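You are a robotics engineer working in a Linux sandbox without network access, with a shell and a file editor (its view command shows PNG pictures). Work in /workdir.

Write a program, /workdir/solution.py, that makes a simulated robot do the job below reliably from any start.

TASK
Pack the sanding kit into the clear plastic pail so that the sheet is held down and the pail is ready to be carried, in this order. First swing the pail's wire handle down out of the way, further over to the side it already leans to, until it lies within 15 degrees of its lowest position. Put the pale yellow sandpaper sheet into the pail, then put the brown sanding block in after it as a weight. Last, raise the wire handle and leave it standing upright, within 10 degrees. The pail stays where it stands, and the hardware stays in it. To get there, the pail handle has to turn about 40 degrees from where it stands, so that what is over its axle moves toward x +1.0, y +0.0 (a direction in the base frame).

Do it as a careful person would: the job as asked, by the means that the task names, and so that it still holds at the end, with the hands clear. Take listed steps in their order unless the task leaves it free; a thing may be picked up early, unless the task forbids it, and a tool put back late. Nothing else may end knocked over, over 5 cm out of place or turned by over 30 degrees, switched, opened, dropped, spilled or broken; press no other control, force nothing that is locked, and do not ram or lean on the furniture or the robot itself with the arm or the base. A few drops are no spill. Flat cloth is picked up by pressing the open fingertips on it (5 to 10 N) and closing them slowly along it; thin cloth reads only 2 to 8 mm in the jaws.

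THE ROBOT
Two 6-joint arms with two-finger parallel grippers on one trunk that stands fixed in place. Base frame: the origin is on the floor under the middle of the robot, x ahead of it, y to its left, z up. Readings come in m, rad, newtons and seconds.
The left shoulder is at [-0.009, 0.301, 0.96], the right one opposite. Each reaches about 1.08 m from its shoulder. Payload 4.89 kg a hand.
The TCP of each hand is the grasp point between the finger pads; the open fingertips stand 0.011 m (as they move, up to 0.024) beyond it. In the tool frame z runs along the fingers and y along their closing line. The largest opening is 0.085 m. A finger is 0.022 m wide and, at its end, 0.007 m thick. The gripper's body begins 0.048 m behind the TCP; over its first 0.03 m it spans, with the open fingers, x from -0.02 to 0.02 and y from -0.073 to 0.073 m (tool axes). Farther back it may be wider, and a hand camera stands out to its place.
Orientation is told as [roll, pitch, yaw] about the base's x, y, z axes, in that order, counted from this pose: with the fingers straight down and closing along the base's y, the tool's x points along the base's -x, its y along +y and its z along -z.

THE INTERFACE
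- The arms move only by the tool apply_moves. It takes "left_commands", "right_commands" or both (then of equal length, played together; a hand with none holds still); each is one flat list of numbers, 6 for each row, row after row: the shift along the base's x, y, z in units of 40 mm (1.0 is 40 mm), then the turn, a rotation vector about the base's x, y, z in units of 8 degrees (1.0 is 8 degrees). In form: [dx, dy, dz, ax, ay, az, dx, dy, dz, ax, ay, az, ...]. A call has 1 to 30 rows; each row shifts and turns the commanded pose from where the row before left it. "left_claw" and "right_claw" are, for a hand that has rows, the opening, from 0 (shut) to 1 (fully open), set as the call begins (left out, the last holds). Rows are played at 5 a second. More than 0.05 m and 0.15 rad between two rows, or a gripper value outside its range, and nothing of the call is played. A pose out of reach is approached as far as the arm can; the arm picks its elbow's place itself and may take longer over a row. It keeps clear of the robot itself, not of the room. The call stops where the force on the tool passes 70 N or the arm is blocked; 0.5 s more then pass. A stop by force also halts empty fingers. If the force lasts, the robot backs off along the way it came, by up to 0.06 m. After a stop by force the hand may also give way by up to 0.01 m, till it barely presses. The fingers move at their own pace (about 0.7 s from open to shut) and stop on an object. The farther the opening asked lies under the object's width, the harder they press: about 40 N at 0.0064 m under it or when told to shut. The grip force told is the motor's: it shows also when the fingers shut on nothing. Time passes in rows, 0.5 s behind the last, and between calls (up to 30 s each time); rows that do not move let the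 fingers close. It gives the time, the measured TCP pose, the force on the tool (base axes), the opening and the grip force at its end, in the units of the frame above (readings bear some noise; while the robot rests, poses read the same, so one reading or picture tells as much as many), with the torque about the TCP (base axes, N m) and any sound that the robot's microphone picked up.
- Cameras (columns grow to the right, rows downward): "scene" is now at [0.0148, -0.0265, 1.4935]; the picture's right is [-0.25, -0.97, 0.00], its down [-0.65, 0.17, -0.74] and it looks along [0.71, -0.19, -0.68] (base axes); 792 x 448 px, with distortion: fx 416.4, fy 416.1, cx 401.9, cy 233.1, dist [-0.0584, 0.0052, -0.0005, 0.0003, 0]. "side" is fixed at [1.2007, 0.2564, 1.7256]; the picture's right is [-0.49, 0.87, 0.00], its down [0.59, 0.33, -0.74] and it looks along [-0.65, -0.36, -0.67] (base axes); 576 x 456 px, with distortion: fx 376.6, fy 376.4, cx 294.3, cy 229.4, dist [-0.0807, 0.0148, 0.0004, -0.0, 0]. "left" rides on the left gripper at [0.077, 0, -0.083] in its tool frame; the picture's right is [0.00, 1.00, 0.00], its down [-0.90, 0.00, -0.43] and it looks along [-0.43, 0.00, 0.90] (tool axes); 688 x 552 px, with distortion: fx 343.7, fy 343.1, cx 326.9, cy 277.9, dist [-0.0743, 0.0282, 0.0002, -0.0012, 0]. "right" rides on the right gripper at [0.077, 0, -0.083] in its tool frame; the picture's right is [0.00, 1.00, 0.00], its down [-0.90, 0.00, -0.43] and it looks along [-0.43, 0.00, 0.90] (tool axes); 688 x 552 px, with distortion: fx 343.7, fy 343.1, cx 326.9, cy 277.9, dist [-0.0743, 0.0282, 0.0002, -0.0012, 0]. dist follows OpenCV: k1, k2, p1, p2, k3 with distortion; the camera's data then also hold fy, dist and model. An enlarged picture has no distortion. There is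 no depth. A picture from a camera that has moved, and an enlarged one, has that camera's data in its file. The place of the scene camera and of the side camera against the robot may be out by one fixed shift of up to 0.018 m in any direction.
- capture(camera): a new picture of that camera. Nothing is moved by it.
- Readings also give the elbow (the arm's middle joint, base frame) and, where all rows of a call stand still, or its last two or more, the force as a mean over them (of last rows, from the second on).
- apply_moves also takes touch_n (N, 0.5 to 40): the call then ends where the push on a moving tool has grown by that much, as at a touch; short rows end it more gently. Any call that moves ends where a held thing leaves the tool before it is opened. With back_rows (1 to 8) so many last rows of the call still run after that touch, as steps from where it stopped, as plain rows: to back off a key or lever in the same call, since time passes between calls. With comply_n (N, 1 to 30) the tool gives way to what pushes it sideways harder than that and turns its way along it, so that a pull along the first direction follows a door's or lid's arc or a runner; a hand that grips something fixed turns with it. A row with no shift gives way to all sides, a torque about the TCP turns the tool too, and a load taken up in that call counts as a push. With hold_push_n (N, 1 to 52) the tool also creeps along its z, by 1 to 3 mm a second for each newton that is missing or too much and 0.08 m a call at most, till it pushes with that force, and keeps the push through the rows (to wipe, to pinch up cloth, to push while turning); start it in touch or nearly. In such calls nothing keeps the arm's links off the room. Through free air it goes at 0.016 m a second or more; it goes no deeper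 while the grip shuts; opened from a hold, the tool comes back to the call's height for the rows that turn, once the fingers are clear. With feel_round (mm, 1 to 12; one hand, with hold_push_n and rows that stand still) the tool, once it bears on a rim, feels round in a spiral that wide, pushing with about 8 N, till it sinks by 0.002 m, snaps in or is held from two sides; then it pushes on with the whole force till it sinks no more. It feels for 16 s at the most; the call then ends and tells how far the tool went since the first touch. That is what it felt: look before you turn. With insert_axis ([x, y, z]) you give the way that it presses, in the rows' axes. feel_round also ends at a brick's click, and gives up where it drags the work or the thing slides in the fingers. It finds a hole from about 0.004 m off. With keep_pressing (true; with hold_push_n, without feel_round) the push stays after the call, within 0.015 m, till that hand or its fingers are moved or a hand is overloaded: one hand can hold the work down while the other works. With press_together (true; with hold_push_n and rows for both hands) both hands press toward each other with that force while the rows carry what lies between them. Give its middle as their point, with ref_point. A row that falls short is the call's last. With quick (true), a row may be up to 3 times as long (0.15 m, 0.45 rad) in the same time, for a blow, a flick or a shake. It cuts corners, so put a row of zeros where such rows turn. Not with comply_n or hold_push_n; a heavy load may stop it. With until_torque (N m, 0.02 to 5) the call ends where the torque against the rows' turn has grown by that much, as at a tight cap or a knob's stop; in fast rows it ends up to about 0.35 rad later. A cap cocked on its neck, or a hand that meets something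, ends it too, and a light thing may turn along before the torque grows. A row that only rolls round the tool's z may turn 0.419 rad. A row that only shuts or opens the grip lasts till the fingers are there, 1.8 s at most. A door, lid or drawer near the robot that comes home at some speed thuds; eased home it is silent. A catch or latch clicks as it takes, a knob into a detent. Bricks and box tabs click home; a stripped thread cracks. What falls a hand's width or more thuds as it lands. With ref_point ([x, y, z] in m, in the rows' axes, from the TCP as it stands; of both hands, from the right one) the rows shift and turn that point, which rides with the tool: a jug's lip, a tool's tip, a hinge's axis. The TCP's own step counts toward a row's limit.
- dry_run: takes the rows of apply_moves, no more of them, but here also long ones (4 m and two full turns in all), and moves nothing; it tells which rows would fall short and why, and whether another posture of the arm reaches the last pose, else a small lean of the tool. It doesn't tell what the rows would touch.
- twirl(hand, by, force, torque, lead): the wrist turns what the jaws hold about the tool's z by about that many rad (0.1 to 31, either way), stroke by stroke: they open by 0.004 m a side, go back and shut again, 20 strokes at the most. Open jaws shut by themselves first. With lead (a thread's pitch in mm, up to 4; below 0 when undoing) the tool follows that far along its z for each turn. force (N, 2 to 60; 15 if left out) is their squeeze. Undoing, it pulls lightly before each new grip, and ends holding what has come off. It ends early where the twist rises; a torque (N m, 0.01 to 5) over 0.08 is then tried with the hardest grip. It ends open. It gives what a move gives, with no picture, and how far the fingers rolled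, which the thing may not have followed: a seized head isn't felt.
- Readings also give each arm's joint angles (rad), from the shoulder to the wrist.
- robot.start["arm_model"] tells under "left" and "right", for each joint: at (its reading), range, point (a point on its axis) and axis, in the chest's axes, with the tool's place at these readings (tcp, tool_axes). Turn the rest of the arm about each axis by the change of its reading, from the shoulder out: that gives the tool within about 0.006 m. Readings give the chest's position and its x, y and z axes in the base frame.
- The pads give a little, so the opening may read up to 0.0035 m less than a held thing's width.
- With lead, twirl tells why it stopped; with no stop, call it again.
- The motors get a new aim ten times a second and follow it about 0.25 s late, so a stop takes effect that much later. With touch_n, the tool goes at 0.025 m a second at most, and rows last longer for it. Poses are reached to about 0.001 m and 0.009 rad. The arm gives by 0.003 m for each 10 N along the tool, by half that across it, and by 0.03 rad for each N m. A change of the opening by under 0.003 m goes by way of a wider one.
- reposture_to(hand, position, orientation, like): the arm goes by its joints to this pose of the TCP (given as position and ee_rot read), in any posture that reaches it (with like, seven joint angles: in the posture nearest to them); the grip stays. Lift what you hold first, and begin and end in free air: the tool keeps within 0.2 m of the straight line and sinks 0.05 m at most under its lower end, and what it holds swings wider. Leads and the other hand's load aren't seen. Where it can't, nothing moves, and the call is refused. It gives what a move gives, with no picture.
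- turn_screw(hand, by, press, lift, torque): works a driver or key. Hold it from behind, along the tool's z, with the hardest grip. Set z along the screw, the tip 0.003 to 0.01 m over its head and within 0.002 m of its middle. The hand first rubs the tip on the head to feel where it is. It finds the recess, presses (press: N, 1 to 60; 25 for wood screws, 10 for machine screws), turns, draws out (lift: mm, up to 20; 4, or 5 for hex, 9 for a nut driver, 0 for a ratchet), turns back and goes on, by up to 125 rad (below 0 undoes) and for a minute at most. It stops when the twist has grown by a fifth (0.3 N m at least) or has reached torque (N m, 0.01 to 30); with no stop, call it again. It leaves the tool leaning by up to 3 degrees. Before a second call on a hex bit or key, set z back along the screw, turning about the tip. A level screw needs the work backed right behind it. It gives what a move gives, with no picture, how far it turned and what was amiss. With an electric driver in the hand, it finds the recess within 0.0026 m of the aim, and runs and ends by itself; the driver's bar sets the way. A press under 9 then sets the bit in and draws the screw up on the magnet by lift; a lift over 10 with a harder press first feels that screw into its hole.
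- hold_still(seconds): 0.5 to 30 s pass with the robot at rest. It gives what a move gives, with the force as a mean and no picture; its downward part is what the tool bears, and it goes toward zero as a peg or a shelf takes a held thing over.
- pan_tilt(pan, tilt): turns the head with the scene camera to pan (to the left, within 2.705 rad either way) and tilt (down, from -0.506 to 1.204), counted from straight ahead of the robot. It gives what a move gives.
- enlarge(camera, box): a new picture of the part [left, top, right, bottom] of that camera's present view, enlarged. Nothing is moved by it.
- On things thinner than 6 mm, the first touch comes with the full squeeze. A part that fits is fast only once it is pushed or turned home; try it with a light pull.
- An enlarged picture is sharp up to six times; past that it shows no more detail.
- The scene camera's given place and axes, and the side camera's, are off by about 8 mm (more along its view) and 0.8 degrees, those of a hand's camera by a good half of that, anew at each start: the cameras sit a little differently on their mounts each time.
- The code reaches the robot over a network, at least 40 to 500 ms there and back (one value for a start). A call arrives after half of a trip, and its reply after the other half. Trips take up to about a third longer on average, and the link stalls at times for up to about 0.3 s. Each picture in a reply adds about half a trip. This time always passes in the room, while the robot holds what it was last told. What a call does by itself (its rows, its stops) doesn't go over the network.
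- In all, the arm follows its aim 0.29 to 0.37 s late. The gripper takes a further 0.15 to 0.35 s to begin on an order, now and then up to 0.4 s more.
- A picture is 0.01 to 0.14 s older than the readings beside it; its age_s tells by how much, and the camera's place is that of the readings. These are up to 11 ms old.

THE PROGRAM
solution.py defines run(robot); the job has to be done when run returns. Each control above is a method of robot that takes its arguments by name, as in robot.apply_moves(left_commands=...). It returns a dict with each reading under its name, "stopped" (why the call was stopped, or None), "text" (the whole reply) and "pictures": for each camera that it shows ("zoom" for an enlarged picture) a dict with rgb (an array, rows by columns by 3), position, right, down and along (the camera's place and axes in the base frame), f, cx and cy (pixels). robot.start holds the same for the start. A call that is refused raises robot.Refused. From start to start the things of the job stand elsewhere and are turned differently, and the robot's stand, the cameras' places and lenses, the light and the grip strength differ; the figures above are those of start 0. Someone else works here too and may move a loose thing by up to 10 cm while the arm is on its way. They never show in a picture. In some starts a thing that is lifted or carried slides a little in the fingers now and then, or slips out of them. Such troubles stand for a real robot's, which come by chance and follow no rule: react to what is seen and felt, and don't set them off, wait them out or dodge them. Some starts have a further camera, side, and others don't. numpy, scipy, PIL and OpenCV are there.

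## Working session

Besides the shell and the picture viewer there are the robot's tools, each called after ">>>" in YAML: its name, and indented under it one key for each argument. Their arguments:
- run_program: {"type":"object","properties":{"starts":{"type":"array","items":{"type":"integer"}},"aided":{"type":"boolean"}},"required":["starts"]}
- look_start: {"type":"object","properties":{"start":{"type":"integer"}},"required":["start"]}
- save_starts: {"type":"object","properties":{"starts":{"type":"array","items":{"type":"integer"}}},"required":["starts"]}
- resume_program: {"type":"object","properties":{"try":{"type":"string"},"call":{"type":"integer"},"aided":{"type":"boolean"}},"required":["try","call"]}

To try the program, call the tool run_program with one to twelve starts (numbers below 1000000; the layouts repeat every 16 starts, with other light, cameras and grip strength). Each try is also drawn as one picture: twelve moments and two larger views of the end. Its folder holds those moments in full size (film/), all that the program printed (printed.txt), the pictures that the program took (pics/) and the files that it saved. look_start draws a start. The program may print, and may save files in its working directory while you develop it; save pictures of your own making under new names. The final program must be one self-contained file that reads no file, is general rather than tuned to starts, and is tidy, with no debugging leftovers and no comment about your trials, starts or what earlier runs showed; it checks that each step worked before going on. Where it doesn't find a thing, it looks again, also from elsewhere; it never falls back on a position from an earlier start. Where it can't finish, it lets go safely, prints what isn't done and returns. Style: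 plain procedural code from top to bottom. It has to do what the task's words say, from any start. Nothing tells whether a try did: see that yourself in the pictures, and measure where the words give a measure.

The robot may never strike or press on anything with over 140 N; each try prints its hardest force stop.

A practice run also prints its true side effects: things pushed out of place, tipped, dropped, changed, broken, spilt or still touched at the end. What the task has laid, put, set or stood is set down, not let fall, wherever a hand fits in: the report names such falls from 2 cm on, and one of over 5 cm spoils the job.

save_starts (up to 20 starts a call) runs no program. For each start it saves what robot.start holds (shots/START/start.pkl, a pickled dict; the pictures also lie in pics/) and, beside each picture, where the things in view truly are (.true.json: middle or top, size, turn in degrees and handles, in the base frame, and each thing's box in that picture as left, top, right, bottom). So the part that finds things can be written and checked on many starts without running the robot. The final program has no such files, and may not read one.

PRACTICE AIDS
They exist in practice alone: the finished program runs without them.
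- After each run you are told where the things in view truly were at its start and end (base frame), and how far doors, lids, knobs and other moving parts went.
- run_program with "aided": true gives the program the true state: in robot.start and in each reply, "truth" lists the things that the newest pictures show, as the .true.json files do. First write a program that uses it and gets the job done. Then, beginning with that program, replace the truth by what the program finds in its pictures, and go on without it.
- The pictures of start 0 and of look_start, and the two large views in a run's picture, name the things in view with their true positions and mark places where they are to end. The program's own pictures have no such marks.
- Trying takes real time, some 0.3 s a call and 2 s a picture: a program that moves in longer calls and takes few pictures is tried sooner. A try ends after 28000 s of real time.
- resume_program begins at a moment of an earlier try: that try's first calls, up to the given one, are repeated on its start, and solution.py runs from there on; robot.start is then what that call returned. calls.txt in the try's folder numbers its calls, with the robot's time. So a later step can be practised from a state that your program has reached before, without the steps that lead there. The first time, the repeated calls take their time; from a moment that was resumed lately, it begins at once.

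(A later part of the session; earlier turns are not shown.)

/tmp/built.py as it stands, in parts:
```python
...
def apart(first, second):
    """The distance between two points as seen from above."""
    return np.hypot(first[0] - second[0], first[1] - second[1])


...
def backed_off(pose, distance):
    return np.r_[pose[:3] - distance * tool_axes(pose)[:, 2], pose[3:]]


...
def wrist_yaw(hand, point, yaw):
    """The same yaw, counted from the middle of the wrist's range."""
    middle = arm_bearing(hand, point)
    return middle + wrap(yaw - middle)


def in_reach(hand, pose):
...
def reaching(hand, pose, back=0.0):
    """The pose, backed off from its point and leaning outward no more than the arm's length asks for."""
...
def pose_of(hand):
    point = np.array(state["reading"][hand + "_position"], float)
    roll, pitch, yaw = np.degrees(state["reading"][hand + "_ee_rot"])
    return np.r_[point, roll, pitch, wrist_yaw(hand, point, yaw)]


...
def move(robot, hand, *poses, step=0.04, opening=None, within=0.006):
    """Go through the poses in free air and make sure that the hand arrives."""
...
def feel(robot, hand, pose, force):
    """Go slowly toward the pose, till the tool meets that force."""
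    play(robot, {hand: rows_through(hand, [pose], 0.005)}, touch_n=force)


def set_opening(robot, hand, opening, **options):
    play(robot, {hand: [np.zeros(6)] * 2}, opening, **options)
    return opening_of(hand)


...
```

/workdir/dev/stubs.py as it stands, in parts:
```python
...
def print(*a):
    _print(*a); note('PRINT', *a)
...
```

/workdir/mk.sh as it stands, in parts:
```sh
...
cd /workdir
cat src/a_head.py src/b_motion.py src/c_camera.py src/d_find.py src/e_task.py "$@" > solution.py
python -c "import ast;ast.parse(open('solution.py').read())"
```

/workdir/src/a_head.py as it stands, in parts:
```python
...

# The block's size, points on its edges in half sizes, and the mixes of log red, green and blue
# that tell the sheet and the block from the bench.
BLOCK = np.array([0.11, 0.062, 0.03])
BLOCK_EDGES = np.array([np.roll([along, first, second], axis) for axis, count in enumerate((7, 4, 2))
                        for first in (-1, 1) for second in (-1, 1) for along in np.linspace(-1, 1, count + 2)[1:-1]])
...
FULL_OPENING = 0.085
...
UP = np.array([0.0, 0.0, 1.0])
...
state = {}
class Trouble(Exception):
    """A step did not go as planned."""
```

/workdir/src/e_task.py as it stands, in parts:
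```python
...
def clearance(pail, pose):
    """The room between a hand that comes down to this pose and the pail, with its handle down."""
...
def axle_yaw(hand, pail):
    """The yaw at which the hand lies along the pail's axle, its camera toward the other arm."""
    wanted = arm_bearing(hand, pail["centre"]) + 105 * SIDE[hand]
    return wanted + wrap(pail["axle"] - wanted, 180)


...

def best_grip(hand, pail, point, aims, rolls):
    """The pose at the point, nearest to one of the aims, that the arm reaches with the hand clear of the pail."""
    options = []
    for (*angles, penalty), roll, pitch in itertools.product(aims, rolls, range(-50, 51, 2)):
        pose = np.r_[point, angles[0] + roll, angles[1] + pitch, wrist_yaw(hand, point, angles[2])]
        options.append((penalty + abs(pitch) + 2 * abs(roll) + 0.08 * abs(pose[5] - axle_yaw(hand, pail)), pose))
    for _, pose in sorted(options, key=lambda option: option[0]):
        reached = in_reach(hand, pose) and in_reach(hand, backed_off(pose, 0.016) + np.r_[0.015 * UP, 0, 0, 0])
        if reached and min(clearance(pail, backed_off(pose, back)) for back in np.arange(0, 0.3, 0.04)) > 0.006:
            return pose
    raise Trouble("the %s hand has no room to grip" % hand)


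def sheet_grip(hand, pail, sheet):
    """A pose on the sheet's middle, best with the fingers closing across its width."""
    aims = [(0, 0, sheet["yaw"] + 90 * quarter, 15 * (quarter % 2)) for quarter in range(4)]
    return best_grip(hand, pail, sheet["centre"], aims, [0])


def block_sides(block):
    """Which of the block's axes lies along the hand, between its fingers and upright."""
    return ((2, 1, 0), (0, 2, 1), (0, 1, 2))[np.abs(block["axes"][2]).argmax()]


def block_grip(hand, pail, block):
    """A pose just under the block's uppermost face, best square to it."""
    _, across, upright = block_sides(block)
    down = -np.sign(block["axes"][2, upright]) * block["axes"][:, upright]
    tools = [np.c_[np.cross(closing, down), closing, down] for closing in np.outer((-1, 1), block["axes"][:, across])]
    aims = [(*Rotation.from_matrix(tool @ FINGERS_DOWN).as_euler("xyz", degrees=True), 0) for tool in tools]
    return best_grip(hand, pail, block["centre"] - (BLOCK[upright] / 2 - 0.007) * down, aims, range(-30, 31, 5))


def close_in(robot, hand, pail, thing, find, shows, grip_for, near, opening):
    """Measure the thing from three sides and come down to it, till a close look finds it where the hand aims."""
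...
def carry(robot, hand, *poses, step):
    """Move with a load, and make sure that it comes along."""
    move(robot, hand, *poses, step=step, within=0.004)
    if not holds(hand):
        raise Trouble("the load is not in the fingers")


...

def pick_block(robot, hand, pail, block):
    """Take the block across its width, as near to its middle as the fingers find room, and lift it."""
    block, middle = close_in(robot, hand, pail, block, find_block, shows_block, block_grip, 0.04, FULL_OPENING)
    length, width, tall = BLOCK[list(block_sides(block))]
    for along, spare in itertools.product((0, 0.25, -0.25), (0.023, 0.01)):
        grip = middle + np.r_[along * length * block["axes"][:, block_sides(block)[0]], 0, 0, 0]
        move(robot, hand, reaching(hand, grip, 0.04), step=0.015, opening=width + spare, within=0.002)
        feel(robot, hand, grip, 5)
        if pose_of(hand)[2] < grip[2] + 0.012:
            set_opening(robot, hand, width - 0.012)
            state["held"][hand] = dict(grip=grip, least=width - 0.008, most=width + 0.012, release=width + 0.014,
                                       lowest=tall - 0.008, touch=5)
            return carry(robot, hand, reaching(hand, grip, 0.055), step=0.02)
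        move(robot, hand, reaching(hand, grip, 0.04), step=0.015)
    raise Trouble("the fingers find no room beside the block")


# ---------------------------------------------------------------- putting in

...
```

```bash
cd /workdir && cat src/d_find.py; cat dev/stubs.py dev/drop.py dev/after.sh
```

```text
# ---------------------------------------------------------------- finding things in pictures

def level_grid(middle, reach, pitch):
    """A square of points on the bench about the middle: x grows by column, y by row."""
    steps = np.arange(-reach, reach, pitch)
    x, y = np.meshgrid(middle[0] + steps, middle[1] + steps)
    return np.dstack([x, y, np.full_like(x, state["bench"])])


def layer_of(picture, values):
    """A value for each pixel, with NaN where the gripper covers the picture."""
    return np.where(picture["free"], values, np.nan).astype(np.float32)


def sample(picture, layer, points):
    """The layer's values where the picture shows the points, and NaN where it does not."""
    return cv2.remap(layer, *project(picture, points), cv2.INTER_LINEAR, borderValue=np.nan)


def log_colours(picture, blur):
    return np.log(cv2.GaussianBlur(picture["rgb"].astype(np.float32), (0, 0), blur) + 4)


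def best_of(found):
    return max(found, key=lambda thing: thing["score"], default=None)


def patches(view, grid, level):
    """The patches of a view from above that exceed the level, lie mostly in sight and could be the sheet."""
    pitch = grid[0, 1, 0] - grid[0, 0, 0]
    mask = cv2.morphologyEx((view > level).astype(np.uint8), cv2.MORPH_OPEN, np.ones((5, 5)))
    _, labels, stats, _ = cv2.connectedComponentsWithStats(mask)
    for label, area in enumerate(stats[:, cv2.CC_STAT_AREA] * pitch ** 2):
        if label == 0 or not 0.0035 < area < 0.02:
            continue
        inside = labels == label
        away = cv2.distanceTransform((~inside).astype(np.uint8), cv2.DIST_L2, 3) * pitch
        around = view[(away > 0.005) & (away < 0.015)]
        if np.isfinite(around).mean() < 0.5 or inside[[0, -1]].any() or inside[:, [0, -1]].any():
            continue
        centre, sides, yaw = cv2.minAreaRect(grid[inside][:, :2].astype(np.float32))
        yield dict(centre=at_height(centre, 0), yaw=yaw + 90 * (sides[0] < sides[1]), length=max(sides),
                   width=min(sides), fill=area / np.prod(sides), own=view[inside], around=around[np.isfinite(around)])


def see_sheet(picture, middle, reach):
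    """The even, pale yellow patches of about the sheet's size, flat or creased, each with a score."""
    grid = level_grid(middle, reach, 0.002)
    view = sample(picture, layer_of(picture, log_colours(picture, 2.0) @ YELLOWNESS), grid)
    if np.isfinite(view).sum() < 1000:
        return
    for level in np.nanmedian(view) + np.arange(0.0, 0.11, 0.006):
        for patch in patches(view, grid, level):
            tint = np.median(patch["own"])
            contrast = tint - np.percentile(patch["around"], 75)
            cut_at_edge = abs(level - (tint + np.median(patch["around"])) / 2) < 0.008
            sized = 0.095 < patch["length"] < 0.22 and patch["width"] < 0.14
            if cut_at_edge and sized and contrast > 0.025 and patch["own"].std() < 0.025 and patch["fill"] > 0.6:
                yield dict(patch, score=patch["fill"] * min(contrast / 0.04, 1))


def find_sheet(pictures, middle, reach):
    """The sheet that the most pictures, two at least, show at the same place, or None."""
    sightings = [list(see_sheet(picture, middle, reach)) for picture in pictures]
    agreed = []
    for sheet in itertools.chain(*sightings):
        others = [best_of(other for other in found if apart(other["centre"], sheet["centre"]) < 0.02)
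                  for found in sightings]
        scores = [other["score"] for other in others if other]
        if len(scores) >= 2:
            agreed.append(dict(sheet, score=sum(scores) + 3 * sheet["score"]))
    return best_of(agreed)


def shows_sheet(picture, sheet):
    return any(apart(seen["centre"], sheet["centre"]) < 0.04 for seen in see_sheet(picture, sheet["centre"], 0.24))


def brown_edges(picture):
    """Each pixel's distance from the edge of what is brown, below zero inside it."""
    brown = log_colours(picture, 1.2) @ BROWNNESS
    mask = (brown > np.median(brown[picture["free"] > 0]) + 0.065).astype(np.uint8)
    mask = cv2.morphologyEx(cv2.morphologyEx(mask, cv2.MORPH_CLOSE, np.ones((3, 3))), cv2.MORPH_OPEN, np.ones((5, 5)))
    outside, inside = (cv2.distanceTransform(part, cv2.DIST_L2, 3) for part in (1 - mask, mask))
    return layer_of(picture, outside - inside - 0.5)


def outline_match(picture, edges, centres, axes, slack):
    """For each pose of the block, how well the points of its outline lie on the edges; NaN for other points."""
    eyes = np.einsum("ni,nij->nj", picture["position"] - centres, axes)
    facing = (np.abs(BLOCK_EDGES) == 1) & (BLOCK_EDGES * eyes[:, None] > BLOCK / 2)
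    pixels = sample(picture, edges, centres[:, None] + (BLOCK_EDGES * BLOCK / 2) @ axes.transpose(0, 2, 1))
    misses = pixels * np.linalg.norm(eyes, axis=1, keepdims=True) / picture["f"]
    return np.where(facing.sum(2) == 1, 1 / (1 + (misses / slack) ** 2), np.nan)


def fit_block(views, place, roll, pitch):
    """The block's pose near this place and this way up that fits the views best, by ever finer random trials."""
    random, trials = np.random.default_rng(0), np.arange(200)
    turns = Rotation.from_euler("xyz", [[roll, pitch, yaw] for yaw in range(0, 180, 10)], degrees=True)
    feet = np.tile(at_height(place, 0), (len(turns), 1))
    for spread in np.geomspace(1, 0.04, 20):
        parents, noise = trials % len(feet), random.normal(size=(len(trials), 6)) * spread
        noise[:len(feet)] = 0
        turns, feet = Rotation.from_rotvec(0.2 * noise[:, 3:]) * turns[parents], feet[parents] + 0.014 * noise[:, :3]
        feet[:, 2] = np.clip(feet[:, 2], state["bench"], state["bench"] + 0.04)
        axes = turns.as_matrix()
        centres = feet + (np.abs(axes[:, 2]) @ BLOCK / 2)[:, None] * UP
        matches = np.array([outline_match(*view, centres, axes, 0.002 + 0.008 * spread) for view in views])
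        best = np.argsort(-np.nansum(matches - 0.3, axis=(0, 2)))[:int(5 + 20 * spread)]
        turns, feet = turns[best], feet[best]
    scores = sorted(np.nanmean(match) for match in matches[:, best[0]] if np.isfinite(match).sum() > 12)
    score = np.mean(scores[-max(2, len(scores) // 2):]) - 0.6 / len(scores) if len(scores) >= 2 else 0.0
    return dict(centre=centres[best[0]], axes=axes[best[0]], score=score)


def find_block(pictures, middle, reach):
    """The block's pose, tried each way up at the places that the pictures agree to be brown, or None."""
    views = [(picture, brown_edges(picture)) for picture in pictures]
    grid = level_grid(middle, reach, 0.005) + 0.02 * UP
    edges = np.array([sample(*view, grid) for view in views])
    brown = cv2.blur(np.float32((edges < 0).sum(0) > np.maximum(1, 2 * (edges > 0).sum(0))), (9, 9))
    fits = []
    while brown.max() > 0.2 and len(fits) < 12:
        place = grid.reshape(-1, 3)[brown.argmax()]
        fits += [fit_block(views, place, roll, pitch) for roll, pitch in ((0, 0), (90, 0), (0, 90))]
        brown[np.linalg.norm(grid - place, axis=2) < 0.07] = 0
    return best_of(fit for fit in fits if fit["score"] > 0.43)


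def shows_block(picture, block):
    match = outline_match(picture, brown_edges(picture), block["centre"][None], block["axes"][None], 0.006)
    return np.nansum(match) > 0.6 * np.isfinite(match).sum()


def line_field(picture, grid):
    """How clearly a line runs through each grid point, with twice the angle of its normal as the phase."""
    view = sample(picture, layer_of(picture, log_colours(picture, 0.6)[..., 2]), grid)
    slope = np.nan_to_num(cv2.Sobel(view, -1, 1, 0) + 1j * cv2.Sobel(view, -1, 0, 1))
    return slope ** 2 / (np.abs(slope) ** 2 + 0.1)


def rim_template(axle, half, pitch):
    """The line field of the rim's four straight sides, with the pail's axle in this direction."""
    template = np.zeros((2 * half + 1, 2 * half + 1, 2), np.float32)
    for normal, (out, side) in zip(axle + np.arange(0, 360, 90), [RIM, RIM[::-1]] * 2):
        ends = [out * heading(normal) + sign * (side - 0.035) * heading(normal + 90) for sign in (-1, 1)]
        first, last = (np.round(16 * (end[:2] / pitch + half)).astype(int).tolist() for end in ends)
        line = cv2.line(np.zeros(template.shape[:2], np.uint8), first, last, 255, 1, cv2.LINE_AA, shift=4)
        template += line[..., None] / line.sum() / 4 * heading(2 * normal)[:2]
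    return template


def see_pail(pictures, pail, reach=0.13, turn=39):
    """The middle and axle direction, so near to the given ones, that fit the pail's rim best, with a score."""
    for reach, pitch, turns in ((reach, 0.003, np.arange(-turn, turn + 1, 3)), (0.008, 0.001, np.arange(-2.5, 2.6, 0.5))):
        half = int(0.17 / pitch)
        grid = level_grid(pail["centre"], reach + 0.17, pitch) + RIM_HEIGHT * UP
        field = sum(line_field(picture, grid) for picture in pictures) / len(pictures)
        field = cv2.GaussianBlur(np.dstack([field.real, field.imag]).astype(np.float32), (0, 0), 0.002 / pitch)
        fits = []
        for turned in pail["axle"] + turns:
            scores = cv2.matchTemplate(field, rim_template(turned, half, pitch), cv2.TM_CCORR)
            _, score, _, (column, row) = cv2.minMaxLoc(scores)
            fits.append(dict(centre=at_height(grid[row + half, column + half], 0), axle=turned, score=score))
        pail = best_of(fits)
    return pail


def find_pail(pictures, middle, reach):
    pail = see_pail(pictures, dict(centre=middle, axle=0.0), reach, 90)
    return pail if pail["score"] > 0.18 else None


def shows_pail(picture, pail):
    """Whether the picture shows the pail where it was last measured."""
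    seen = see_pail([picture], pail)
    return seen["score"] > 0.25 and apart(seen["centre"], pail["centre"]) < 0.008 and abs(seen["axle"] - pail["axle"]) < 4


def sleeve_at(pail, angle):
    """The middle of the handle's sleeve at this angle; it leans to the right of the axle's direction."""
    out, up = heading(90 - angle)[:2]
    return at_height(pail["centre"], AXLE_HEIGHT) + HANDLE_RADIUS * (out * heading(pail["axle"] - 90) + up * UP)


def sleeve_scores(picture, pail, angles):
    """For each angle, how well the picture shows a white bar there that ends where the sleeve would."""
    middles = np.array([sleeve_at(pail, angle) for angle in angles])
    axle = heading(pail["axle"])
    along = np.r_[np.linspace(-0.4, 0.4, 12), -0.62, 0.62][:, None] * SLEEVE_LENGTH * axle
    across = np.cross(axle, middles - picture["position"])
    across *= SLEEVE_WIDTH / np.linalg.norm(across, axis=1, keepdims=True)
    blue = layer_of(picture, log_colours(picture, 1.0)[..., 2])
    lines = [sample(picture, blue, (middles + offset * across)[:, None] + along) for offset in (-0.8, -0.2, 0.2, 0.8)]
    ridge = np.nan_to_num(np.clip(np.minimum(lines[1] - lines[0], lines[2] - lines[3]), -0.1, 0.4))
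    return ridge[:, :-2].mean(1) - 0.5 * np.maximum(ridge[:, -2:], 0).mean(1)


def see_handle(pictures, pail):
    """The handle's angle that all the pictures agree on, or None."""
    angles = np.arange(-HANDLE_LOWEST - 4, HANDLE_LOWEST + 4.1, 0.5)
    scores = np.array([sleeve_scores(picture, pail, angles) for picture in pictures])
    best = np.argmax(scores.mean(0) + scores.min(0))
    nearby = scores[:, np.abs(angles - angles[best]) <= 3]
    return float(np.clip(angles[best], -HANDLE_LOWEST, HANDLE_LOWEST)) if nearby.max(1).min() > 0.06 else None

import pickle, sys, time
TRUE = {}
LOG = []
class Spy:
    def __init__(self, robot):
        self.r = robot; self.start = robot.start; self.Refused = robot.Refused; self.log = open('log.txt', 'w'); self.n = 0
        self.learn(robot.start)
    def learn(self, reply):
        for t in reply.get('truth') or []:
            TRUE[t['name']] = t
    def __getattr__(self, name):
        def call(**kw):
            reply = getattr(self.r, name)(**kw)
            self.n += 1
            self.learn(reply)
            if name == 'apply_moves':
                h = 'left' if 'left_commands' in kw else 'right'
                f = sys._getframe(2)
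                stop = reply['stopped'] or ''
                note('%3d t%.1f %s %s<%s n%d %s p%s r%s F%s o%.4f g%.0f %s %s' % (self.n, reply['time'], h[0], f.f_code.co_name, f.f_back.f_code.co_name, len(kw[h + '_commands']) // 6, {k[-6:]: round(v, 2) for k, v in kw.items() if 'commands' not in k} or '', reply[h + '_position'],
                      np.round(np.degrees(reply[h + '_ee_rot']), 1).tolist(), reply[h + '_wrist_force'], reply[h + '_opening'], reply[h + '_gripper_force'], 'TOUCH' if 'changed by as much' in stop else stop, {k: v for k, v in reply.items() if 'sound' in k} or ''))
                if stop and 'changed by as much' not in stop: note(reply['text'][:900])
            return reply
        return call
def note(*a):
    with open('log.txt', 'a') as fh:
        fh.write(' '.join(map(str, a)) + '\n')
_print = print
def print(*a):
    _print(*a); note('PRINT', *a)
_look = look
def look(robot, hand):
    pic = _look(robot, hand)
    f = sys._getframe(1)
    tag = f.f_code.co_name + '<' + f.f_back.f_code.co_name
    n = len(LOG); LOG.append(tag)
    note('    look', n, hand, tag, {k[:9]: (t['centre'], t.get('now', t.get('yaw'))) for k, t in TRUE.items() if k[:4] in ('pail', 'sand', 'clea')})
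    with open('look_%02d.pkl' % n, 'wb') as fh:
        pickle.dump(dict(pic=pic, tag=tag, hand=hand, truth=dict(TRUE), pose=pose_of(hand), opening=opening_of(hand), bench=state.get('bench'), mount=state['mount'][hand]), fh)
    return pic
def _spied(name, show):
    inner = globals()[name]
    def outer(*a, **k):
        r = inner(*a, **k)
        note('      ' + name, show(r))
        return r
    globals()[name] = outer
def _thing(t):
    if t and 'axes' in t:
        A = t['axes']; k = np.abs(A[2]).argmax()
        t = dict(centre=t['centre'], face=k, tilt=np.round(np.degrees(np.arccos(min(1, abs(A[2, k]))))), yaw=np.round(bearing(A[:, 0])), score=t['score'])
    return t and {k: np.round(v, 3).tolist() for k, v in t.items() if k not in ('own', 'around')}
_spied('find_sheet', _thing)
_spied('find_block', _thing)
_spied('shows_sheet', str)
_spied('shows_block', str)
_spied('see_pail', _thing)
_spied('see_handle', str)
_spied('calibrate', lambda r: (np.round(r[0], 4).tolist(), len(r[1])))
_spied('bench_height', str)
_run = run
def run(robot):
    _run(Spy(robot))

# dev only: let the block fall at a chosen place on its first carry
import zlib
DROP = dict(done=False)
_put_in = put_in
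def put_in(robot, hand, pail, spot):
    held = state['held'][hand]
    if held['least'] < 0.01 or DROP['done']:
        return _put_in(robot, hand, pail, spot)
    DROP['done'] = True
    rng = np.random.default_rng(zlib.crc32(robot.start['pictures']['left']['rgb'].tobytes()) + SALT)
    here = pose_of(hand)
    beside = at_height(pail["centre"], OVER_RIM - 0.02) + 0.29 * heading(bearing(here[:3] - pail["centre"]))
    clear = reaching(hand, np.r_[beside, 0, 0, (here[5] + axle_yaw(hand, pail)) / 2])
    rows = rows_through(hand, [clear, *shaft(hand, pail, spot, [OVER_RIM])], 0.035)
    first = len(rows_through(hand, [clear], 0.035))
    cut = int(rng.integers(first - 2, len(rows) - 1))
    note('DROP at row', cut, 'of', len(rows), 'beside at', first)
    play(robot, {hand: rows[:cut]})
    play(robot, {hand: rows[cut:cut + 4]}, FULL_OPENING)
    raise Trouble('dev drop')
SALT = 0
#!/bin/sh
# after.sh run n : condensed log after the first mishap
awk '/DROP|left the tool/{f=1} f' runs/$1/log.txt | grep -v "look_around\|^left\|^right\|^chest\|^head\|^time\|^stopped\|inspect_pail\|see_handle\|see_pail\|park" | sed -e "s/{'pail hand.*'sanding b'/'b'/; s/'size': //; s/'centre': //; s/'//g" | cut -c1-170 | head -$2
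```

```bash
cd /workdir && ls runs; sh dev/after.sh 013_start9 70
```

```text
002_start0
003_start0
004_start0
005_start0
006_start0
007_start0
008_start1
008_start3
009_start0
009_start10
009_start2
009_start4
009_start5
009_start8
010_start11
010_start15
010_start7
010_start9
011_start11
011_start12
011_start13
011_start14
011_start6
011_start7
012_start0
012_start1
012_start2
012_start3
012_start4
012_start5
012_start8
012_start9
013_start1
013_start10
013_start13
013_start3
013_start5
013_start9
DROP at row 6 of 17 beside at 8
 71 t157.1 l put_in<transfer n6  p[0.5407, 0.1503, 1.1748] r[0.3, 0.0, 24.1] F[0.5, -0.9, -0.2] o0.0627 g34  
 72 t159.2 l put_in<transfer n4 {t_claw: 1.0} p[0.5376, 0.0836, 1.2435] r[-0.3, 3.1, 48.3] F[-0.7, 0.3, 0.1] o0.0853 g0  
PRINT Looking again: dev drop.
 73 t160.5 l set_opening<let_go n2 {t_claw: 1.0} p[0.5376, 0.0838, 1.2435] r[-0.3, 3.1, 48.3] F[-0.6, -0.1, 1.1] o0.0853 g0  
 74 t161.9 l move<transfer n2  p[0.5379, 0.0822, 1.3204] r[-0.4, 3.0, 48.3] F[0.0, 0.3, 0.6] o0.0853 g0  
      find_block None
      find_block {[0.549, 0.159, 0.931], face: 1, tilt: 1.0, yaw: 56.0, score: 0.781}
 93 t209.5 l move<close_in n15 {t_claw: 1.0} p[0.54, 0.0421, 1.2591] r[18.1, 7.9, -27.6] F[0.3, -0.8, 1.2] o0.0853 g0  
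    look 36 left close_in<pick_block b: ([0.549, 0.158, 0.931], 56.0)}
 95 t212.3 l move<close_in n6 {t_claw: 1.0} p[0.477, 0.1965, 1.26] r[-0.1, -14.1, -28.2] F[0.1, 0.2, 0.8] o0.0853 g0  
    look 37 left close_in<pick_block b: ([0.549, 0.158, 0.931], 56.0)}
 97 t215.0 l move<close_in n6 {t_claw: 1.0} p[0.6375, 0.2335, 1.2595] r[-18.0, 8.2, -28.1] F[-0.3, 0.8, -0.4] o0.0853 g0  
    look 38 left close_in<pick_block b: ([0.549, 0.158, 0.931], 56.0)}
      find_block {[0.549, 0.159, 0.931], face: 1, tilt: 1.0, yaw: 56.0, score: 0.641}
 99 t223.3 l move<close_in n21 {t_claw: 1.0} p[0.5527, 0.1597, 0.9957] r[1.5, 0.4, 55.7] F[-1.0, 0.6, 0.6] o0.0853 g0  
    look 39 left close_in<pick_block b: ([0.549, 0.158, 0.931], 56.0)}
      shows_block True
101 t225.7 l move<pick_block n1 {t_claw: 0.62} p[0.5504, 0.1581, 0.9945] r[1.3, -0.3, 55.7] F[-0.4, 0.4, -0.7] o0.0534 g0  
102 t228.3 l feel<pick_block n8 {ouch_n: 5} p[0.5497, 0.1589, 0.9556] r[1.6, 0.4, 55.7] F[0.2, 0.3, 0.1] o0.0534 g0  
103 t230.1 l set_opening<pick_block n2 {t_claw: 0.21} p[0.5497, 0.1588, 0.9557] r[1.5, 0.4, 55.7] F[0.4, 0.4, 1.1] o0.0299 g34  
104 t231.7 l move<carry n3  p[0.5506, 0.1589, 1.0097] r[1.6, 0.4, 55.7] F[-0.1, 0.1, -0.5] o0.0299 g34  
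105 t235.7 l move<carry n15  p[0.5247, -0.1229, 1.2588] r[0.1, 14.9, 87.8] F[0.0, 0.4, 0.1] o0.0299 g33  
    look 40 left put_in<put_in b: ([0.525, -0.129, 1.235], 88.0)}
107 t239.9 l move<carry n10  p[0.5244, -0.1228, 1.0611] r[-0.3, 0.3, 88.0] F[-0.7, 0.9, -0.9] o0.0299 g34  
108 t244.9 l feel<put_in n22 {ouch_n: 5} p[0.5247, -0.1241, 0.9727] r[-0.3, -0.2, 88.0] F[-0.3, -0.2, -0.7] o0.0299 g34 TOUCH 
109 t246.9 l set_opening<put_in n2 {t_claw: 0.52} p[0.5248, -0.123, 0.973] r[-0.3, -0.2, 88.0] F[0.5, 0.0, -0.3] o0.0439 g0  
110 t249.8 l move<put_in n9  p[0.5252, -0.1242, 1.1604] r[0.2, 4.2, 88.0] F[-1.3, -0.2, 0.1] o0.0439 g0  
    look 41 left put_in<put_in b: ([0.575, -0.124, 0.928], 81.0)}
112 t252.1 l move<put_in n4  p[0.524, -0.1226, 1.2591] r[0.2, 15.0, 88.1] F[0.4, -0.3, 0.4] o0.0436 g0  
    look 42 left put_in<put_in b: ([0.575, -0.124, 0.928], 81.0)}
      find_block {[0.575, -0.123, 0.929], face: 2, tilt: 8.0, yaw: 82.0, score: 0.599}
114 t259.5 l move<close_in n22 {t_claw: 1.0} p[0.4766, -0.1757, 1.2607] r[17.9, -4.8, -46.4] F[1.2, -0.3, 1.1] o0.0853 g0  
    look 43 left close_in<pick_block b: ([0.575, -0.124, 0.928], 81.0)}
116 t261.8 l move<close_in n4 {t_claw: 1.0} p[0.5179, -0.0627, 1.2593] r[-0.3, -14.1, -46.6] F[-0.1, -0.5, -0.1] o0.0853 g0  
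    look 44 left close_in<pick_block b: ([0.575, -0.124, 0.928], 81.0)}
118 t265.0 l move<close_in n4 {t_claw: 1.0} p[0.6303, -0.0246, 1.2616] r[-17.7, -5.9, -46.3] F[0.8, 0.5, -0.7] o0.0853 g0  
    look 45 left close_in<pick_block b: ([0.575, -0.124, 0.928], 81.0)}
      find_block {[0.577, -0.123, 0.928], face: 2, tilt: 6.0, yaw: 80.0, score: 0.678}
PRINT Looking again: the left hand has no room to grip.
120 t274.4 l set_opening<let_go n2 {t_claw: 1.0} p[0.6312, -0.0246, 1.2616] r[-17.7, -6.0, -46.3] F[0.5, 0.2, 0.1] o0.0853 g0  
121 t275.8 l move<transfer n2  p[0.6311, -0.0222, 1.3206] r[-16.4, -14.8, -46.6] F[0.3, 0.1, -0.1] o0.0853 g0  
      find_block {[0.575, -0.123, 0.935], face: 2, tilt: 12.0, yaw: 81.0, score: 0.553}
126 t292.1 l move<close_in n22 {t_claw: 1.0} p[0.4796, -0.1782, 1.2595] r[18.3, -4.9, -46.7] F[0.9, -0.1, -0.2] o0.0853 g0  
    look 48 left close_in<pick_block b: ([0.575, -0.124, 0.928], 81.0)}
128 t294.5 l move<close_in n4 {t_claw: 1.0} p[0.5177, -0.0618, 1.2613] r[-0.2, -14.4, -46.7] F[0.3, 0.4, -0.1] o0.0853 g0  
    look 49 left close_in<pick_block b: ([0.575, -0.124, 0.928], 81.0)}
130 t297.0 l move<close_in n4 {t_claw: 1.0} p[0.6289, -0.0264, 1.2608] r[-17.6, -5.7, -46.2] F[0.5, 0.1, -0.6] o0.0853 g0  
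    look 50 left close_in<pick_block b: ([0.575, -0.124, 0.928], 81.0)}
      find_block {[0.576, -0.123, 0.931], face: 2, tilt: 6.0, yaw: 82.0, score: 0.676}
PRINT Looking again: the left hand has no room to grip.
132 t305.4 l set_opening<let_go n2 {t_claw: 1.0} p[0.6288, -0.0264, 1.2608] r[-17.6, -5.7, -46.3] F[0.3, 0.9, 0.5] o0.0853 g0  
133 t306.7 l move<transfer n2  p[0.6288, -0.0272, 1.318] r[-16.5, -14.4, -46.5] F[-0.6, -0.5, -0.5] o0.0853 g0  
      find_block {[0.575, -0.123, 0.934], face: 2, tilt: 12.0, yaw: 81.0, score: 0.584}
143 t333.7 r move<turn_handle n5 {t_claw: 0.35} p[0.6846, -0.1516, 1.1734] r[-19.4, -0.2, -92.1] F[-0.4, -0.6, 0.3] o0.0306 g0  
    look 55 right turn_handle<swing_handle b: ([0.575, -0.124, 0.928], 81.0)}
145 t337.2 r move<turn_handle n5  p[0.6741, -0.1492, 1.1343] r[-19.6, 0.2, -92.0] F[0.0, -0.4, 0.5] o0.0306 g0  
146 t338.4 r move<turn_handle n1  p[0.6728, -0.1513, 1.1354] r[-19.5, 0.3, -92.1] F[-0.6, 0.1, -0.4] o0.0306 g0  
147 t340.7 r set_opening<turn_handle n2 {t_claw: 0.1} p[0.6721, -0.1516, 1.1359] r[-19.3, -0.1, -92.1] F[-0.8, 0.5, 2.2] o0.0116 g15  
148 t345.7 r turn_handle<swing_handle n20  p[0.5155, -0.1458, 1.251] r[60.5, -0.2, -91.9] F[0.1, -0.2, 2.8] o0.0116 g15  
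149 t347.9 r set_opening<turn_handle n2 {t_claw: 0.35} p[0.5154, -0.1458, 1.2511] r[60.5, -0.1, -91.9] F[-0.2, -1.0, -0.1] o0.0294 g0  
150 t349.6 r move<turn_handle n4  p[0.4778, -0.1449, 1.2714] r[60.0, -0.1, -91.9] F[-0.1, -1.2, 0.7] o0.0294 g0  
PRINT The kit is packed and the handle stands upright.
```

```bash
cd /workdir && sh dev/after.sh 013_start13 50; cat dev/looks.py; ls runs/013_start13 runs/013_start13/film
```

```text
DROP at row 7 of 16 beside at 8
 70 t139.8 l put_in<transfer n7  p[0.4557, 0.0923, 1.2072] r[0.1, 0.0, 101.1] F[-0.5, 0.4, -0.6] o0.0624 g35  
 71 t141.4 l put_in<transfer n4 {t_claw: 1.0} p[0.4817, -0.0118, 1.2477] r[-0.2, 5.6, 95.3] F[-0.3, 0.1, -0.1] o0.0849 g0  
PRINT Looking again: dev drop.
 72 t142.5 l set_opening<let_go n2 {t_claw: 1.0} p[0.4818, -0.0118, 1.2476] r[-0.2, 5.8, 95.4] F[0.2, -0.1, -1.0] o0.0849 g0  
 73 t143.9 l move<transfer n2  p[0.4817, -0.0123, 1.3217] r[-0.3, 5.8, 95.4] F[0.7, 0.6, -0.3] o0.0849 g0  
      find_block None
      find_block {[0.397, 0.09, 0.932], face: 1, tilt: 1.0, yaw: 85.0, score: 0.701}
 92 t183.0 l move<close_in n17 {t_claw: 1.0} p[0.354, -0.0206, 1.2609] r[18.1, 8.1, -44.5] F[0.0, -1.0, -0.2] o0.0849 g0  
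    look 36 left close_in<pick_block b: ([0.395, 0.089, 0.931], 85.0)}
 94 t185.2 l move<close_in n6 {t_claw: 1.0} p[0.3388, 0.1474, 1.2612] r[-0.1, -14.0, -43.9] F[-0.6, 0.6, 0.2] o0.0849 g0  
    look 37 left close_in<pick_block b: ([0.395, 0.089, 0.931], 85.0)}
 96 t187.3 l move<close_in n6 {t_claw: 1.0} p[0.5051, 0.1355, 1.2592] r[-18.0, 7.6, -44.5] F[-0.1, -1.0, -0.9] o0.0849 g0  
    look 38 left close_in<pick_block b: ([0.395, 0.089, 0.931], 85.0)}
      find_block {[0.398, 0.09, 0.932], face: 1, tilt: 0.0, yaw: 84.0, score: 0.688}
 98 t196.3 l move<close_in n27 {t_claw: 1.0} p[0.3973, 0.0898, 0.9961] r[-0.4, 0.4, 84.5] F[0.4, 0.7, -0.4] o0.0849 g0  
    look 39 left close_in<pick_block b: ([0.395, 0.089, 0.931], 85.0)}
      shows_block True
100 t198.1 l move<pick_block n1 {t_claw: 0.62} p[0.3973, 0.0893, 0.996] r[-0.5, -0.1, 84.5] F[1.1, 0.2, -0.4] o0.0525 g0  
101 t200.7 l feel<pick_block n9 {ouch_n: 5} p[0.3973, 0.0892, 0.9568] r[-0.5, -0.1, 84.5] F[-0.4, 0.4, -0.1] o0.0525 g0  
102 t202.4 l set_opening<pick_block n2 {t_claw: 0.21} p[0.3974, 0.0892, 0.9569] r[0.0, -0.1, 84.5] F[0.4, -0.3, 0.0] o0.0300 g35  
103 t203.8 l move<carry n3  p[0.3971, 0.09, 1.0113] r[-0.4, 0.4, 84.5] F[0.5, -0.3, -0.4] o0.0300 g35  
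104 t207.6 l move<carry n15  p[0.5189, -0.17, 1.2609] r[0.1, 14.9, 88.0] F[-0.4, 0.1, -0.5] o0.0300 g35  
    look 40 left put_in<put_in b: ([0.519, -0.177, 1.235], 88.0)}
106 t211.2 l move<carry n10  p[0.5209, -0.1726, 1.059] r[-0.3, 0.3, 87.9] F[-0.2, -0.3, 0.4] o0.0300 g35  
107 t215.9 l feel<put_in n21 {ouch_n: 5} p[0.5176, -0.1735, 0.968] r[-0.2, -0.3, 87.9] F[-0.7, -0.2, 2.0] o0.0300 g35 TOUCH 
108 t217.5 l set_opening<put_in n2 {t_claw: 0.52} p[0.5177, -0.1735, 0.9681] r[-0.2, -0.3, 87.9] F[-0.2, -0.2, -0.2] o0.0436 g0  
109 t220.2 l move<put_in n9  p[0.5189, -0.1723, 1.1614] r[0.1, 4.4, 88.4] F[0.1, -0.4, 0.3] o0.0436 g0  
    look 41 left put_in<put_in b: ([0.479, -0.169, 0.93], 98.0)}
111 t221.9 l move<put_in n4  p[0.519, -0.1722, 1.2605] r[0.0, 15.0, 88.0] F[0.0, 0.3, 0.0] o0.0436 g0  
    look 42 left put_in<put_in b: ([0.479, -0.169, 0.93], 98.0)}
      find_block {[0.482, -0.168, 0.934], face: 2, tilt: 35.0, yaw: 99.0, score: 0.604}
118 t236.8 r move<turn_handle n5 {t_claw: 0.35} p[0.6843, -0.2047, 1.1757] r[-22.9, 0.0, -92.8] F[-0.2, 0.0, -0.2] o0.0295 g0  
    look 45 right turn_handle<swing_handle b: ([0.479, -0.169, 0.93], 98.0)}
120 t238.8 r move<turn_handle n5  p[0.6687, -0.2035, 1.1379] r[-23.7, 0.1, -92.4] F[-0.5, 0.0, 0.4] o0.0295 g0  
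121 t240.4 r set_opening<turn_handle n2 {t_claw: 0.1} p[0.6688, -0.2035, 1.1381] r[-23.7, 0.1, -92.4] F[-0.6, 0.3, 0.3] o0.0115 g15  
122 t245.1 r turn_handle<swing_handle n20  p[0.5156, -0.1967, 1.2528] r[54.9, 0.0, -92.4] F[0.5, 0.6, -1.4] o0.0119 g16  
123 t246.7 r set_opening<turn_handle n2 {t_claw: 0.35} p[0.5155, -0.1967, 1.2528] r[54.9, 0.0, -92.4] F[0.4, -0.2, -0.1] o0.0300 g0  
124 t248.1 r move<turn_handle n3  p[0.4778, -0.1948, 1.2773] r[54.9, 0.0, -92.4] F[1.1, 0.7, -0.5] o0.0300 g0  
PRINT The kit is packed and the handle stands upright.
import sys,pickle,numpy as np
from PIL import Image, ImageDraw
# usage: looks.py cols W run:n,n,n ...
cols=int(sys.argv[1]); W=int(sys.argv[2]); H=int(W*.8); ims=[]
for a in sys.argv[3:]:
    run,ns=a.split(':')
    for n in ns.split(','):
        d=pickle.load(open(f'runs/{run}/look_{int(n):02d}.pkl','rb')); p=d['pic']; rgb=p['rgb'].copy()
        import cv2
        e=cv2.morphologyEx(p['free'],cv2.MORPH_GRADIENT,np.ones((2,2)))>0; rgb[e]=(0,160,255)
        im=Image.fromarray(rgb).resize((W,H),Image.LANCZOS); ImageDraw.Draw(im).text((3,3),f"{run} {n} {d['tag']}",fill=(0,255,0)); ims.append(im)
m=Image.new('RGB',(W*cols,H*((len(ims)+cols-1)//cols)))
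for k,im in enumerate(ims): m.paste(im,(W*(k%cols),H*(k//cols)))
m.save('m.png')
runs/013_start13:
calls.txt
film
film.png
log.txt
look_00.pkl
look_01.pkl
look_02.pkl
look_03.pkl
look_04.pkl
look_05.pkl
look_06.pkl
look_07.pkl
look_08.pkl
look_09.pkl
look_10.pkl
look_11.pkl
look_12.pkl
look_13.pkl
look_14.pkl
look_15.pkl
look_16.pkl
look_17.pkl
look_18.pkl
look_19.pkl
look_20.pkl
look_21.pkl
look_22.pkl
look_23.pkl
look_24.pkl
look_25.pkl
look_26.pkl
look_27.pkl
look_28.pkl
look_29.pkl
look_30.pkl
look_31.pkl
look_32.pkl
look_33.pkl
look_34.pkl
look_35.pkl
look_36.pkl
look_37.pkl
look_38.pkl
look_39.pkl
look_40.pkl
look_41.pkl
look_42.pkl
look_43.pkl
look_44.pkl
look_45.pkl
look_46.pkl
look_47.pkl
pics
printed.txt
solution.py

runs/013_start13/film:
00_0s.png
01_22s.png
02_42s.png
03_56s.png
04_71s.png
05_97s.png
06_117s.png
07_147s.png
08_169s.png
09_196s.png
10_233s.png
11_257s.png
```

```bash
cd /workdir && python dev/looks.py 2 640 013_start9:41,42 013_start13:41,42
```

```text
(no output)
```

View /workdir/m.png

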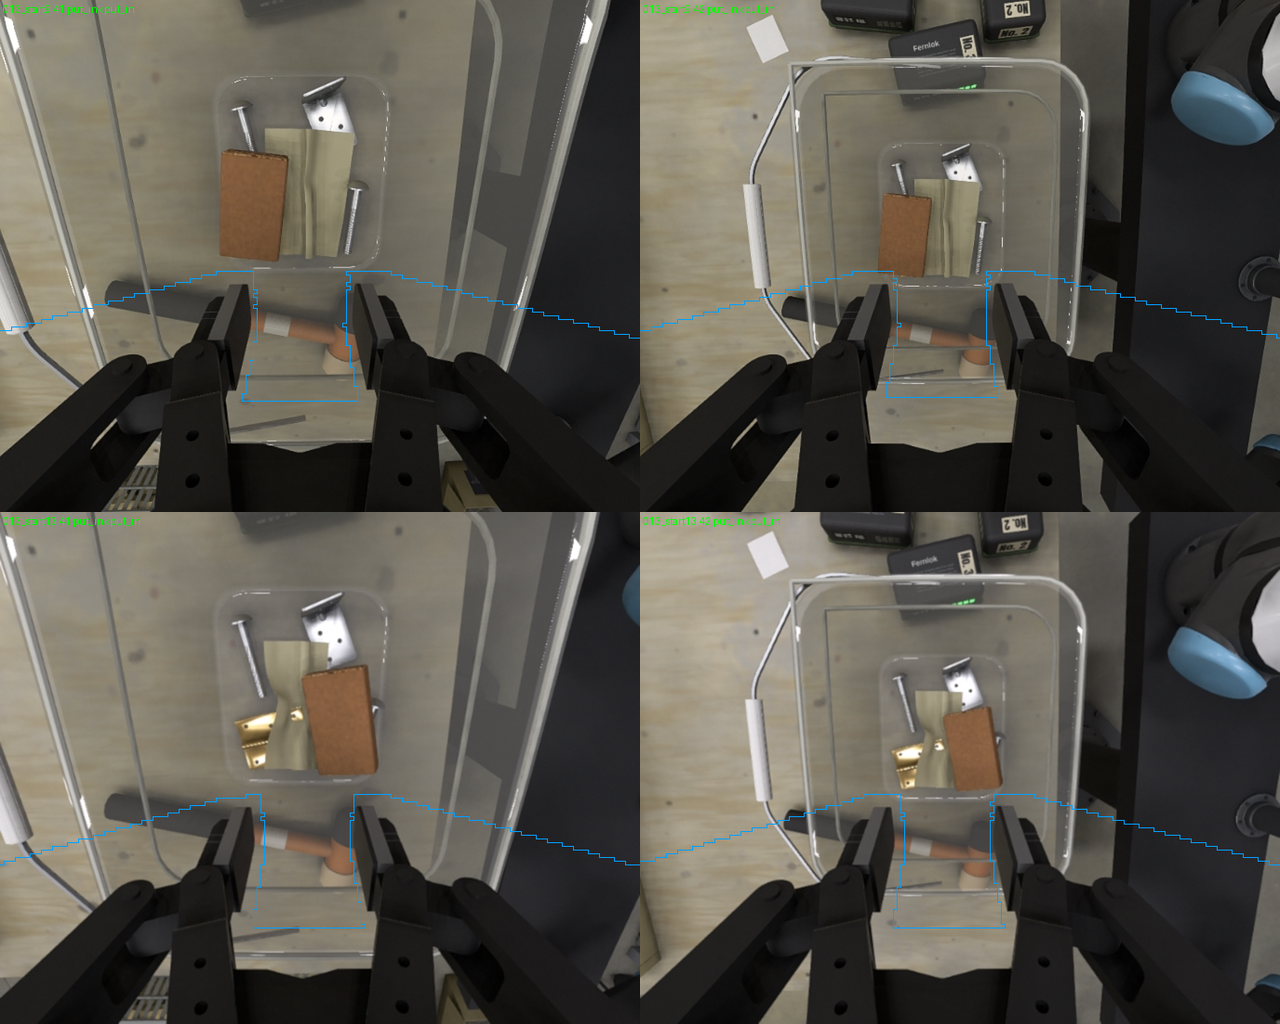

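```bash
cd /workdir && cp -r src src_013 && python - <<'E'
import re
p='src/e_task.py'; s=open(p).read()
old=s[s.index('def best_grip'):s.index('def sheet_grip')]
new='''def has_room(hand, pail, pose):
    """Whether the arm reaches the pose and comes down to it with the hand clear of the pail."""
    reached = in_reach(hand, pose) and in_reach(hand, backed_off(pose, 0.016) + np.r_[0.015 * UP, 0, 0, 0])
    return reached and min(clearance(pail, backed_off(pose, back)) for back in np.arange(0, 0.3, 0.04)) > 0.006


def best_grip(hand, pail, point, aims, rolls):
    """The pose at the point, nearest to one of the aims, for which the hand has room."""
    options = []
    for (*angles, penalty), roll, pitch in itertools.product(aims, rolls, range(-50, 51, 2)):
        pose = np.r_[point, angles[0] + roll, angles[1] + pitch, wrist_yaw(hand, point, angles[2])]
        options.append((penalty + abs(pitch) + 2 * abs(roll) + 0.08 * abs(pose[5] - axle_yaw(hand, pail)), pose))
    for _, pose in sorted(options, key=lambda option: option[0]):
        if has_room(hand, pail, pose):
            return pose
    raise Trouble("the %s hand has no room to grip" % hand)


'''
s=s.replace(old,new)
s=s.replace('((2, 1, 0), (0, 2, 1), (0, 1, 2))','((1, 2, 0), (0, 2, 1), (0, 1, 2))')
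old=s[s.index('def pick_block'):s.index('# ---------------------------------------------------------------- putting in')]
new='''def lay_flat(hand, pail, tall):
    """Have a block that is held by its edge or end put back leaning beyond its balance, best away from the pail."""
    held = state["held"][hand]
    foot = backed_off(held["grip"], GRIP_DEPTH - tall)
    leaning = [backed_off(foot + [0, 0, 0.008, roll, 0, 0], tall - GRIP_DEPTH) for roll in (-42, 42)]
    for pose in sorted(leaning, key=lambda pose: -apart(pose, pail["centre"])):
        if has_room(hand, pail, pose):
            held["grip"] = pose
            raise Trouble("the block has to lie flat first")


def pick_block(robot, hand, pail, block):
    """Take the block across its width, as near to its middle as the fingers find room, and lift it."""
    block, middle = close_in(robot, hand, pail, block, find_block, shows_block, block_grip, 0.04, FULL_OPENING)
    length, width, tall = BLOCK[list(block_sides(block))]
    for along, spare in itertools.product((0, 0.25, -0.25), (0.023, 0.01)):
        grip = middle + np.r_[along * length * block["axes"][:, block_sides(block)[0]], 0, 0, 0]
        move(robot, hand, reaching(hand, grip, 0.04), step=0.015, opening=width + spare, within=0.002)
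        feel(robot, hand, grip, 5)
        if pose_of(hand)[2] < grip[2] + 0.012:
            break
        move(robot, hand, reaching(hand, grip, 0.04), step=0.015)
    else:
        raise Trouble("the fingers find no room beside the block")
    set_opening(robot, hand, width - 0.012)
    state["held"][hand] = dict(grip=grip, least=width - 0.008, most=width + 0.012, release=width + 0.014,
                               lowest=tall - 0.008, touch=5)
    carry(robot, hand, reaching(hand, grip, 0.055), step=0.02)
    if tall > width:
        lay_flat(hand, pail, tall)


'''
s=s.replace(old,new)
s=s.replace('(BLOCK[upright] / 2 - 0.007)','(BLOCK[upright] / 2 - GRIP_DEPTH)')
open(p,'w').write(s)
p='src/a_head.py'; s=open(p).read()
s=s.replace('''# The block's size, points on its edges in half sizes, and the mixes of log red, green and blue
# that tell the sheet and the block from the bench.
BLOCK = np.array([0.11, 0.062, 0.03])
''','''# The block's size, the TCP's depth under its top, points on its edges in half sizes, and the
# mixes of log red, green and blue that tell the sheet and the block from the bench.
BLOCK, GRIP_DEPTH = np.array([0.11, 0.062, 0.03]), 0.007
''')
open(p,'w').write(s)
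E
./mk.sh dev/stubs.py dev/drop.py && echo ok
```

```text
ok
```

>>> run_program:
  starts: [9,13]
  aided: true

```text
start 9: the simulator could not run this start; take another

start 13: the simulator could not run this start; take another
```

```bash
cd /workdir && python -c "import solution; print('imports fine')"; ls runs | tail -4; df -h /workdir | tail -1; du -sh runs
```

```text
imports fine
013_start5
013_start9
014_start13
014_start9
/dev/vda        252G  4.7G   77G   6% /
3.3G	runs
```

>>> run_program:
  starts: [25,29]
  aided: true

```text
start 25: the program ran to its end; ended at 248 s after 129 calls; force stops 0; side effects: none; picture: runs/015_start25/film.png
truly, at the start (base frame, m): pail handle middle [0.592, -0.147, 1.203], turned to 35.0 degrees (shut -80.0, open 80.0); sandpaper sheet middle [0.89, 0.12, 0.9]; clear pail middle [0.52, -0.145, 1.012], turned 88.0 degrees; sanding block middle [0.543, 0.169, 0.915], turned -14.0 degrees
truly, at the end (base frame, m): pail handle middle [0.527, -0.145, 1.226], turned to 1.6 degrees (shut -80.0, open 80.0); sandpaper sheet middle [0.529, -0.128, 0.913]; clear pail middle [0.524, -0.145, 1.012], turned 88.0 degrees; sanding block middle [0.524, -0.126, 0.93], turned 87.0 degrees; impact driver direction switch middle [0.486, -0.686, 0.931], slid to 0.0 (shut -0.005, open 0.005); impact driver chuck middle [0.545, -0.674, 0.93], turned to 0.0 degrees (shut 0.0, open 360.0); impact driver middle [0.468, -0.706, 0.933], turned -22.0 degrees; impact driver trigger middle [0.495, -0.71, 0.932], slid to -0.0 (shut 0.0, open 0.008); water pump pliers middle [0.524, -0.524, 0.908], turned 170.0 degrees; number 2 battery pack middle [0.425, -0.435, 0.925], turned 95.0 degrees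; number 1 battery pack middle [0.6, -0.435, 0.925], turned 172.0 degrees
truly, parts that move: pail handle turns from -80 (shut) to 80 (open) degrees: 35 at the start, 1.6 to 80 on the way, 1.6 at the end; tape measure lock slides from 0 (shut) to 10 (open) mm: 0 at the start, 0 to 0 on the way, 0 at the end; impact driver direction switch slides from -5 (shut) to 5 (open) mm: 0 at the start, 0 to 0 on the way, 0 at the end; impact driver chuck turns from 0 (shut) to 360 (open) degrees: 0 at the start, 0 to 0 on the way, 0 at the end; impact driver trigger slides from 0 (shut) to 8 (open) mm: -0 at the start, -0 to -0 on the way, -0 at the end; cordless drill chuck turns from 0 (shut) to 360 (open) degrees: 0 at the start, 0 to 0 on the way, 0 at the end
Looking again: dev drop.
The kit is packed and the handle stands upright.

start 29: the program ran to its end; ended at 275 s after 122 calls; force stops 0; side effects: sanding block on the floor; picture: runs/015_start29/film.png
truly, at the start (base frame, m): pail handle middle [0.592, -0.197, 1.203], turned to 35.0 degrees (shut -80.0, open 80.0); sandpaper sheet middle [0.89, 0.07, 0.9]; clear pail middle [0.52, -0.195, 1.012], turned 88.0 degrees; sanding block middle [0.444, 0.131, 0.915], turned 111.0 degrees; coach bolt middle [0.466, -0.153, 0.916], turned 82.0 degrees
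truly, at the end (base frame, m): pail handle middle [0.646, -0.2, 1.122], turned to 80.0 degrees (shut -80.0, open 80.0); sandpaper sheet middle [0.521, -0.176, 0.914]; clear pail middle [0.522, -0.195, 1.012], turned 88.0 degrees; sanding block middle [0.212, 0.054, 0.015], turned 140.0 degrees; number 2 battery pack middle [0.425, -0.485, 0.925], turned 95.0 degrees; water pump pliers middle [0.524, -0.574, 0.908], turned 170.0 degrees; number 1 battery pack middle [0.6, -0.485, 0.925], turned 172.0 degrees; impact driver direction switch middle [0.487, -0.735, 0.931], slid to 0.0 (shut -0.005, open 0.005); impact driver chuck middle [0.545, -0.724, 0.93], turned to 0.0 degrees (shut 0.0, open 360.0); impact driver middle [0.468, -0.756, 0.933], turned -22.0 degrees; impact driver trigger middle [0.495, -0.76, 0.932], slid to -0.0 (shut 0.0, open 0.008); number 3 battery pack middle [0.52, -0.395, 0.925], turned -170.0 degrees
truly, parts that move: pail handle turns from -80 (shut) to 80 (open) degrees: 35 at the start, 35 to 80 on the way, 80 at the end; tape measure lock slides from 0 (shut) to 10 (open) mm: 0 at the start, 0 to 0 on the way, 0 at the end; tape measure hook slides from 0 (shut) to 1000 (open) mm: -0 at the start, -0 to -0 on the way, -0 at the end; impact driver direction switch slides from -5 (shut) to 5 (open) mm: 0 at the start, 0 to 0 on the way, 0 at the end; impact driver chuck turns from 0 (shut) to 360 (open) degrees: 0 at the start, 0 to 0 on the way, 0 at the end; impact driver trigger slides from 0 (shut) to 8 (open) mm: -0 at the start, -0 to -0 on the way, -0 at the end
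Looking again: dev drop.
Stopping: the block was not found.
Not done: put the block on it; raise the handle.
```

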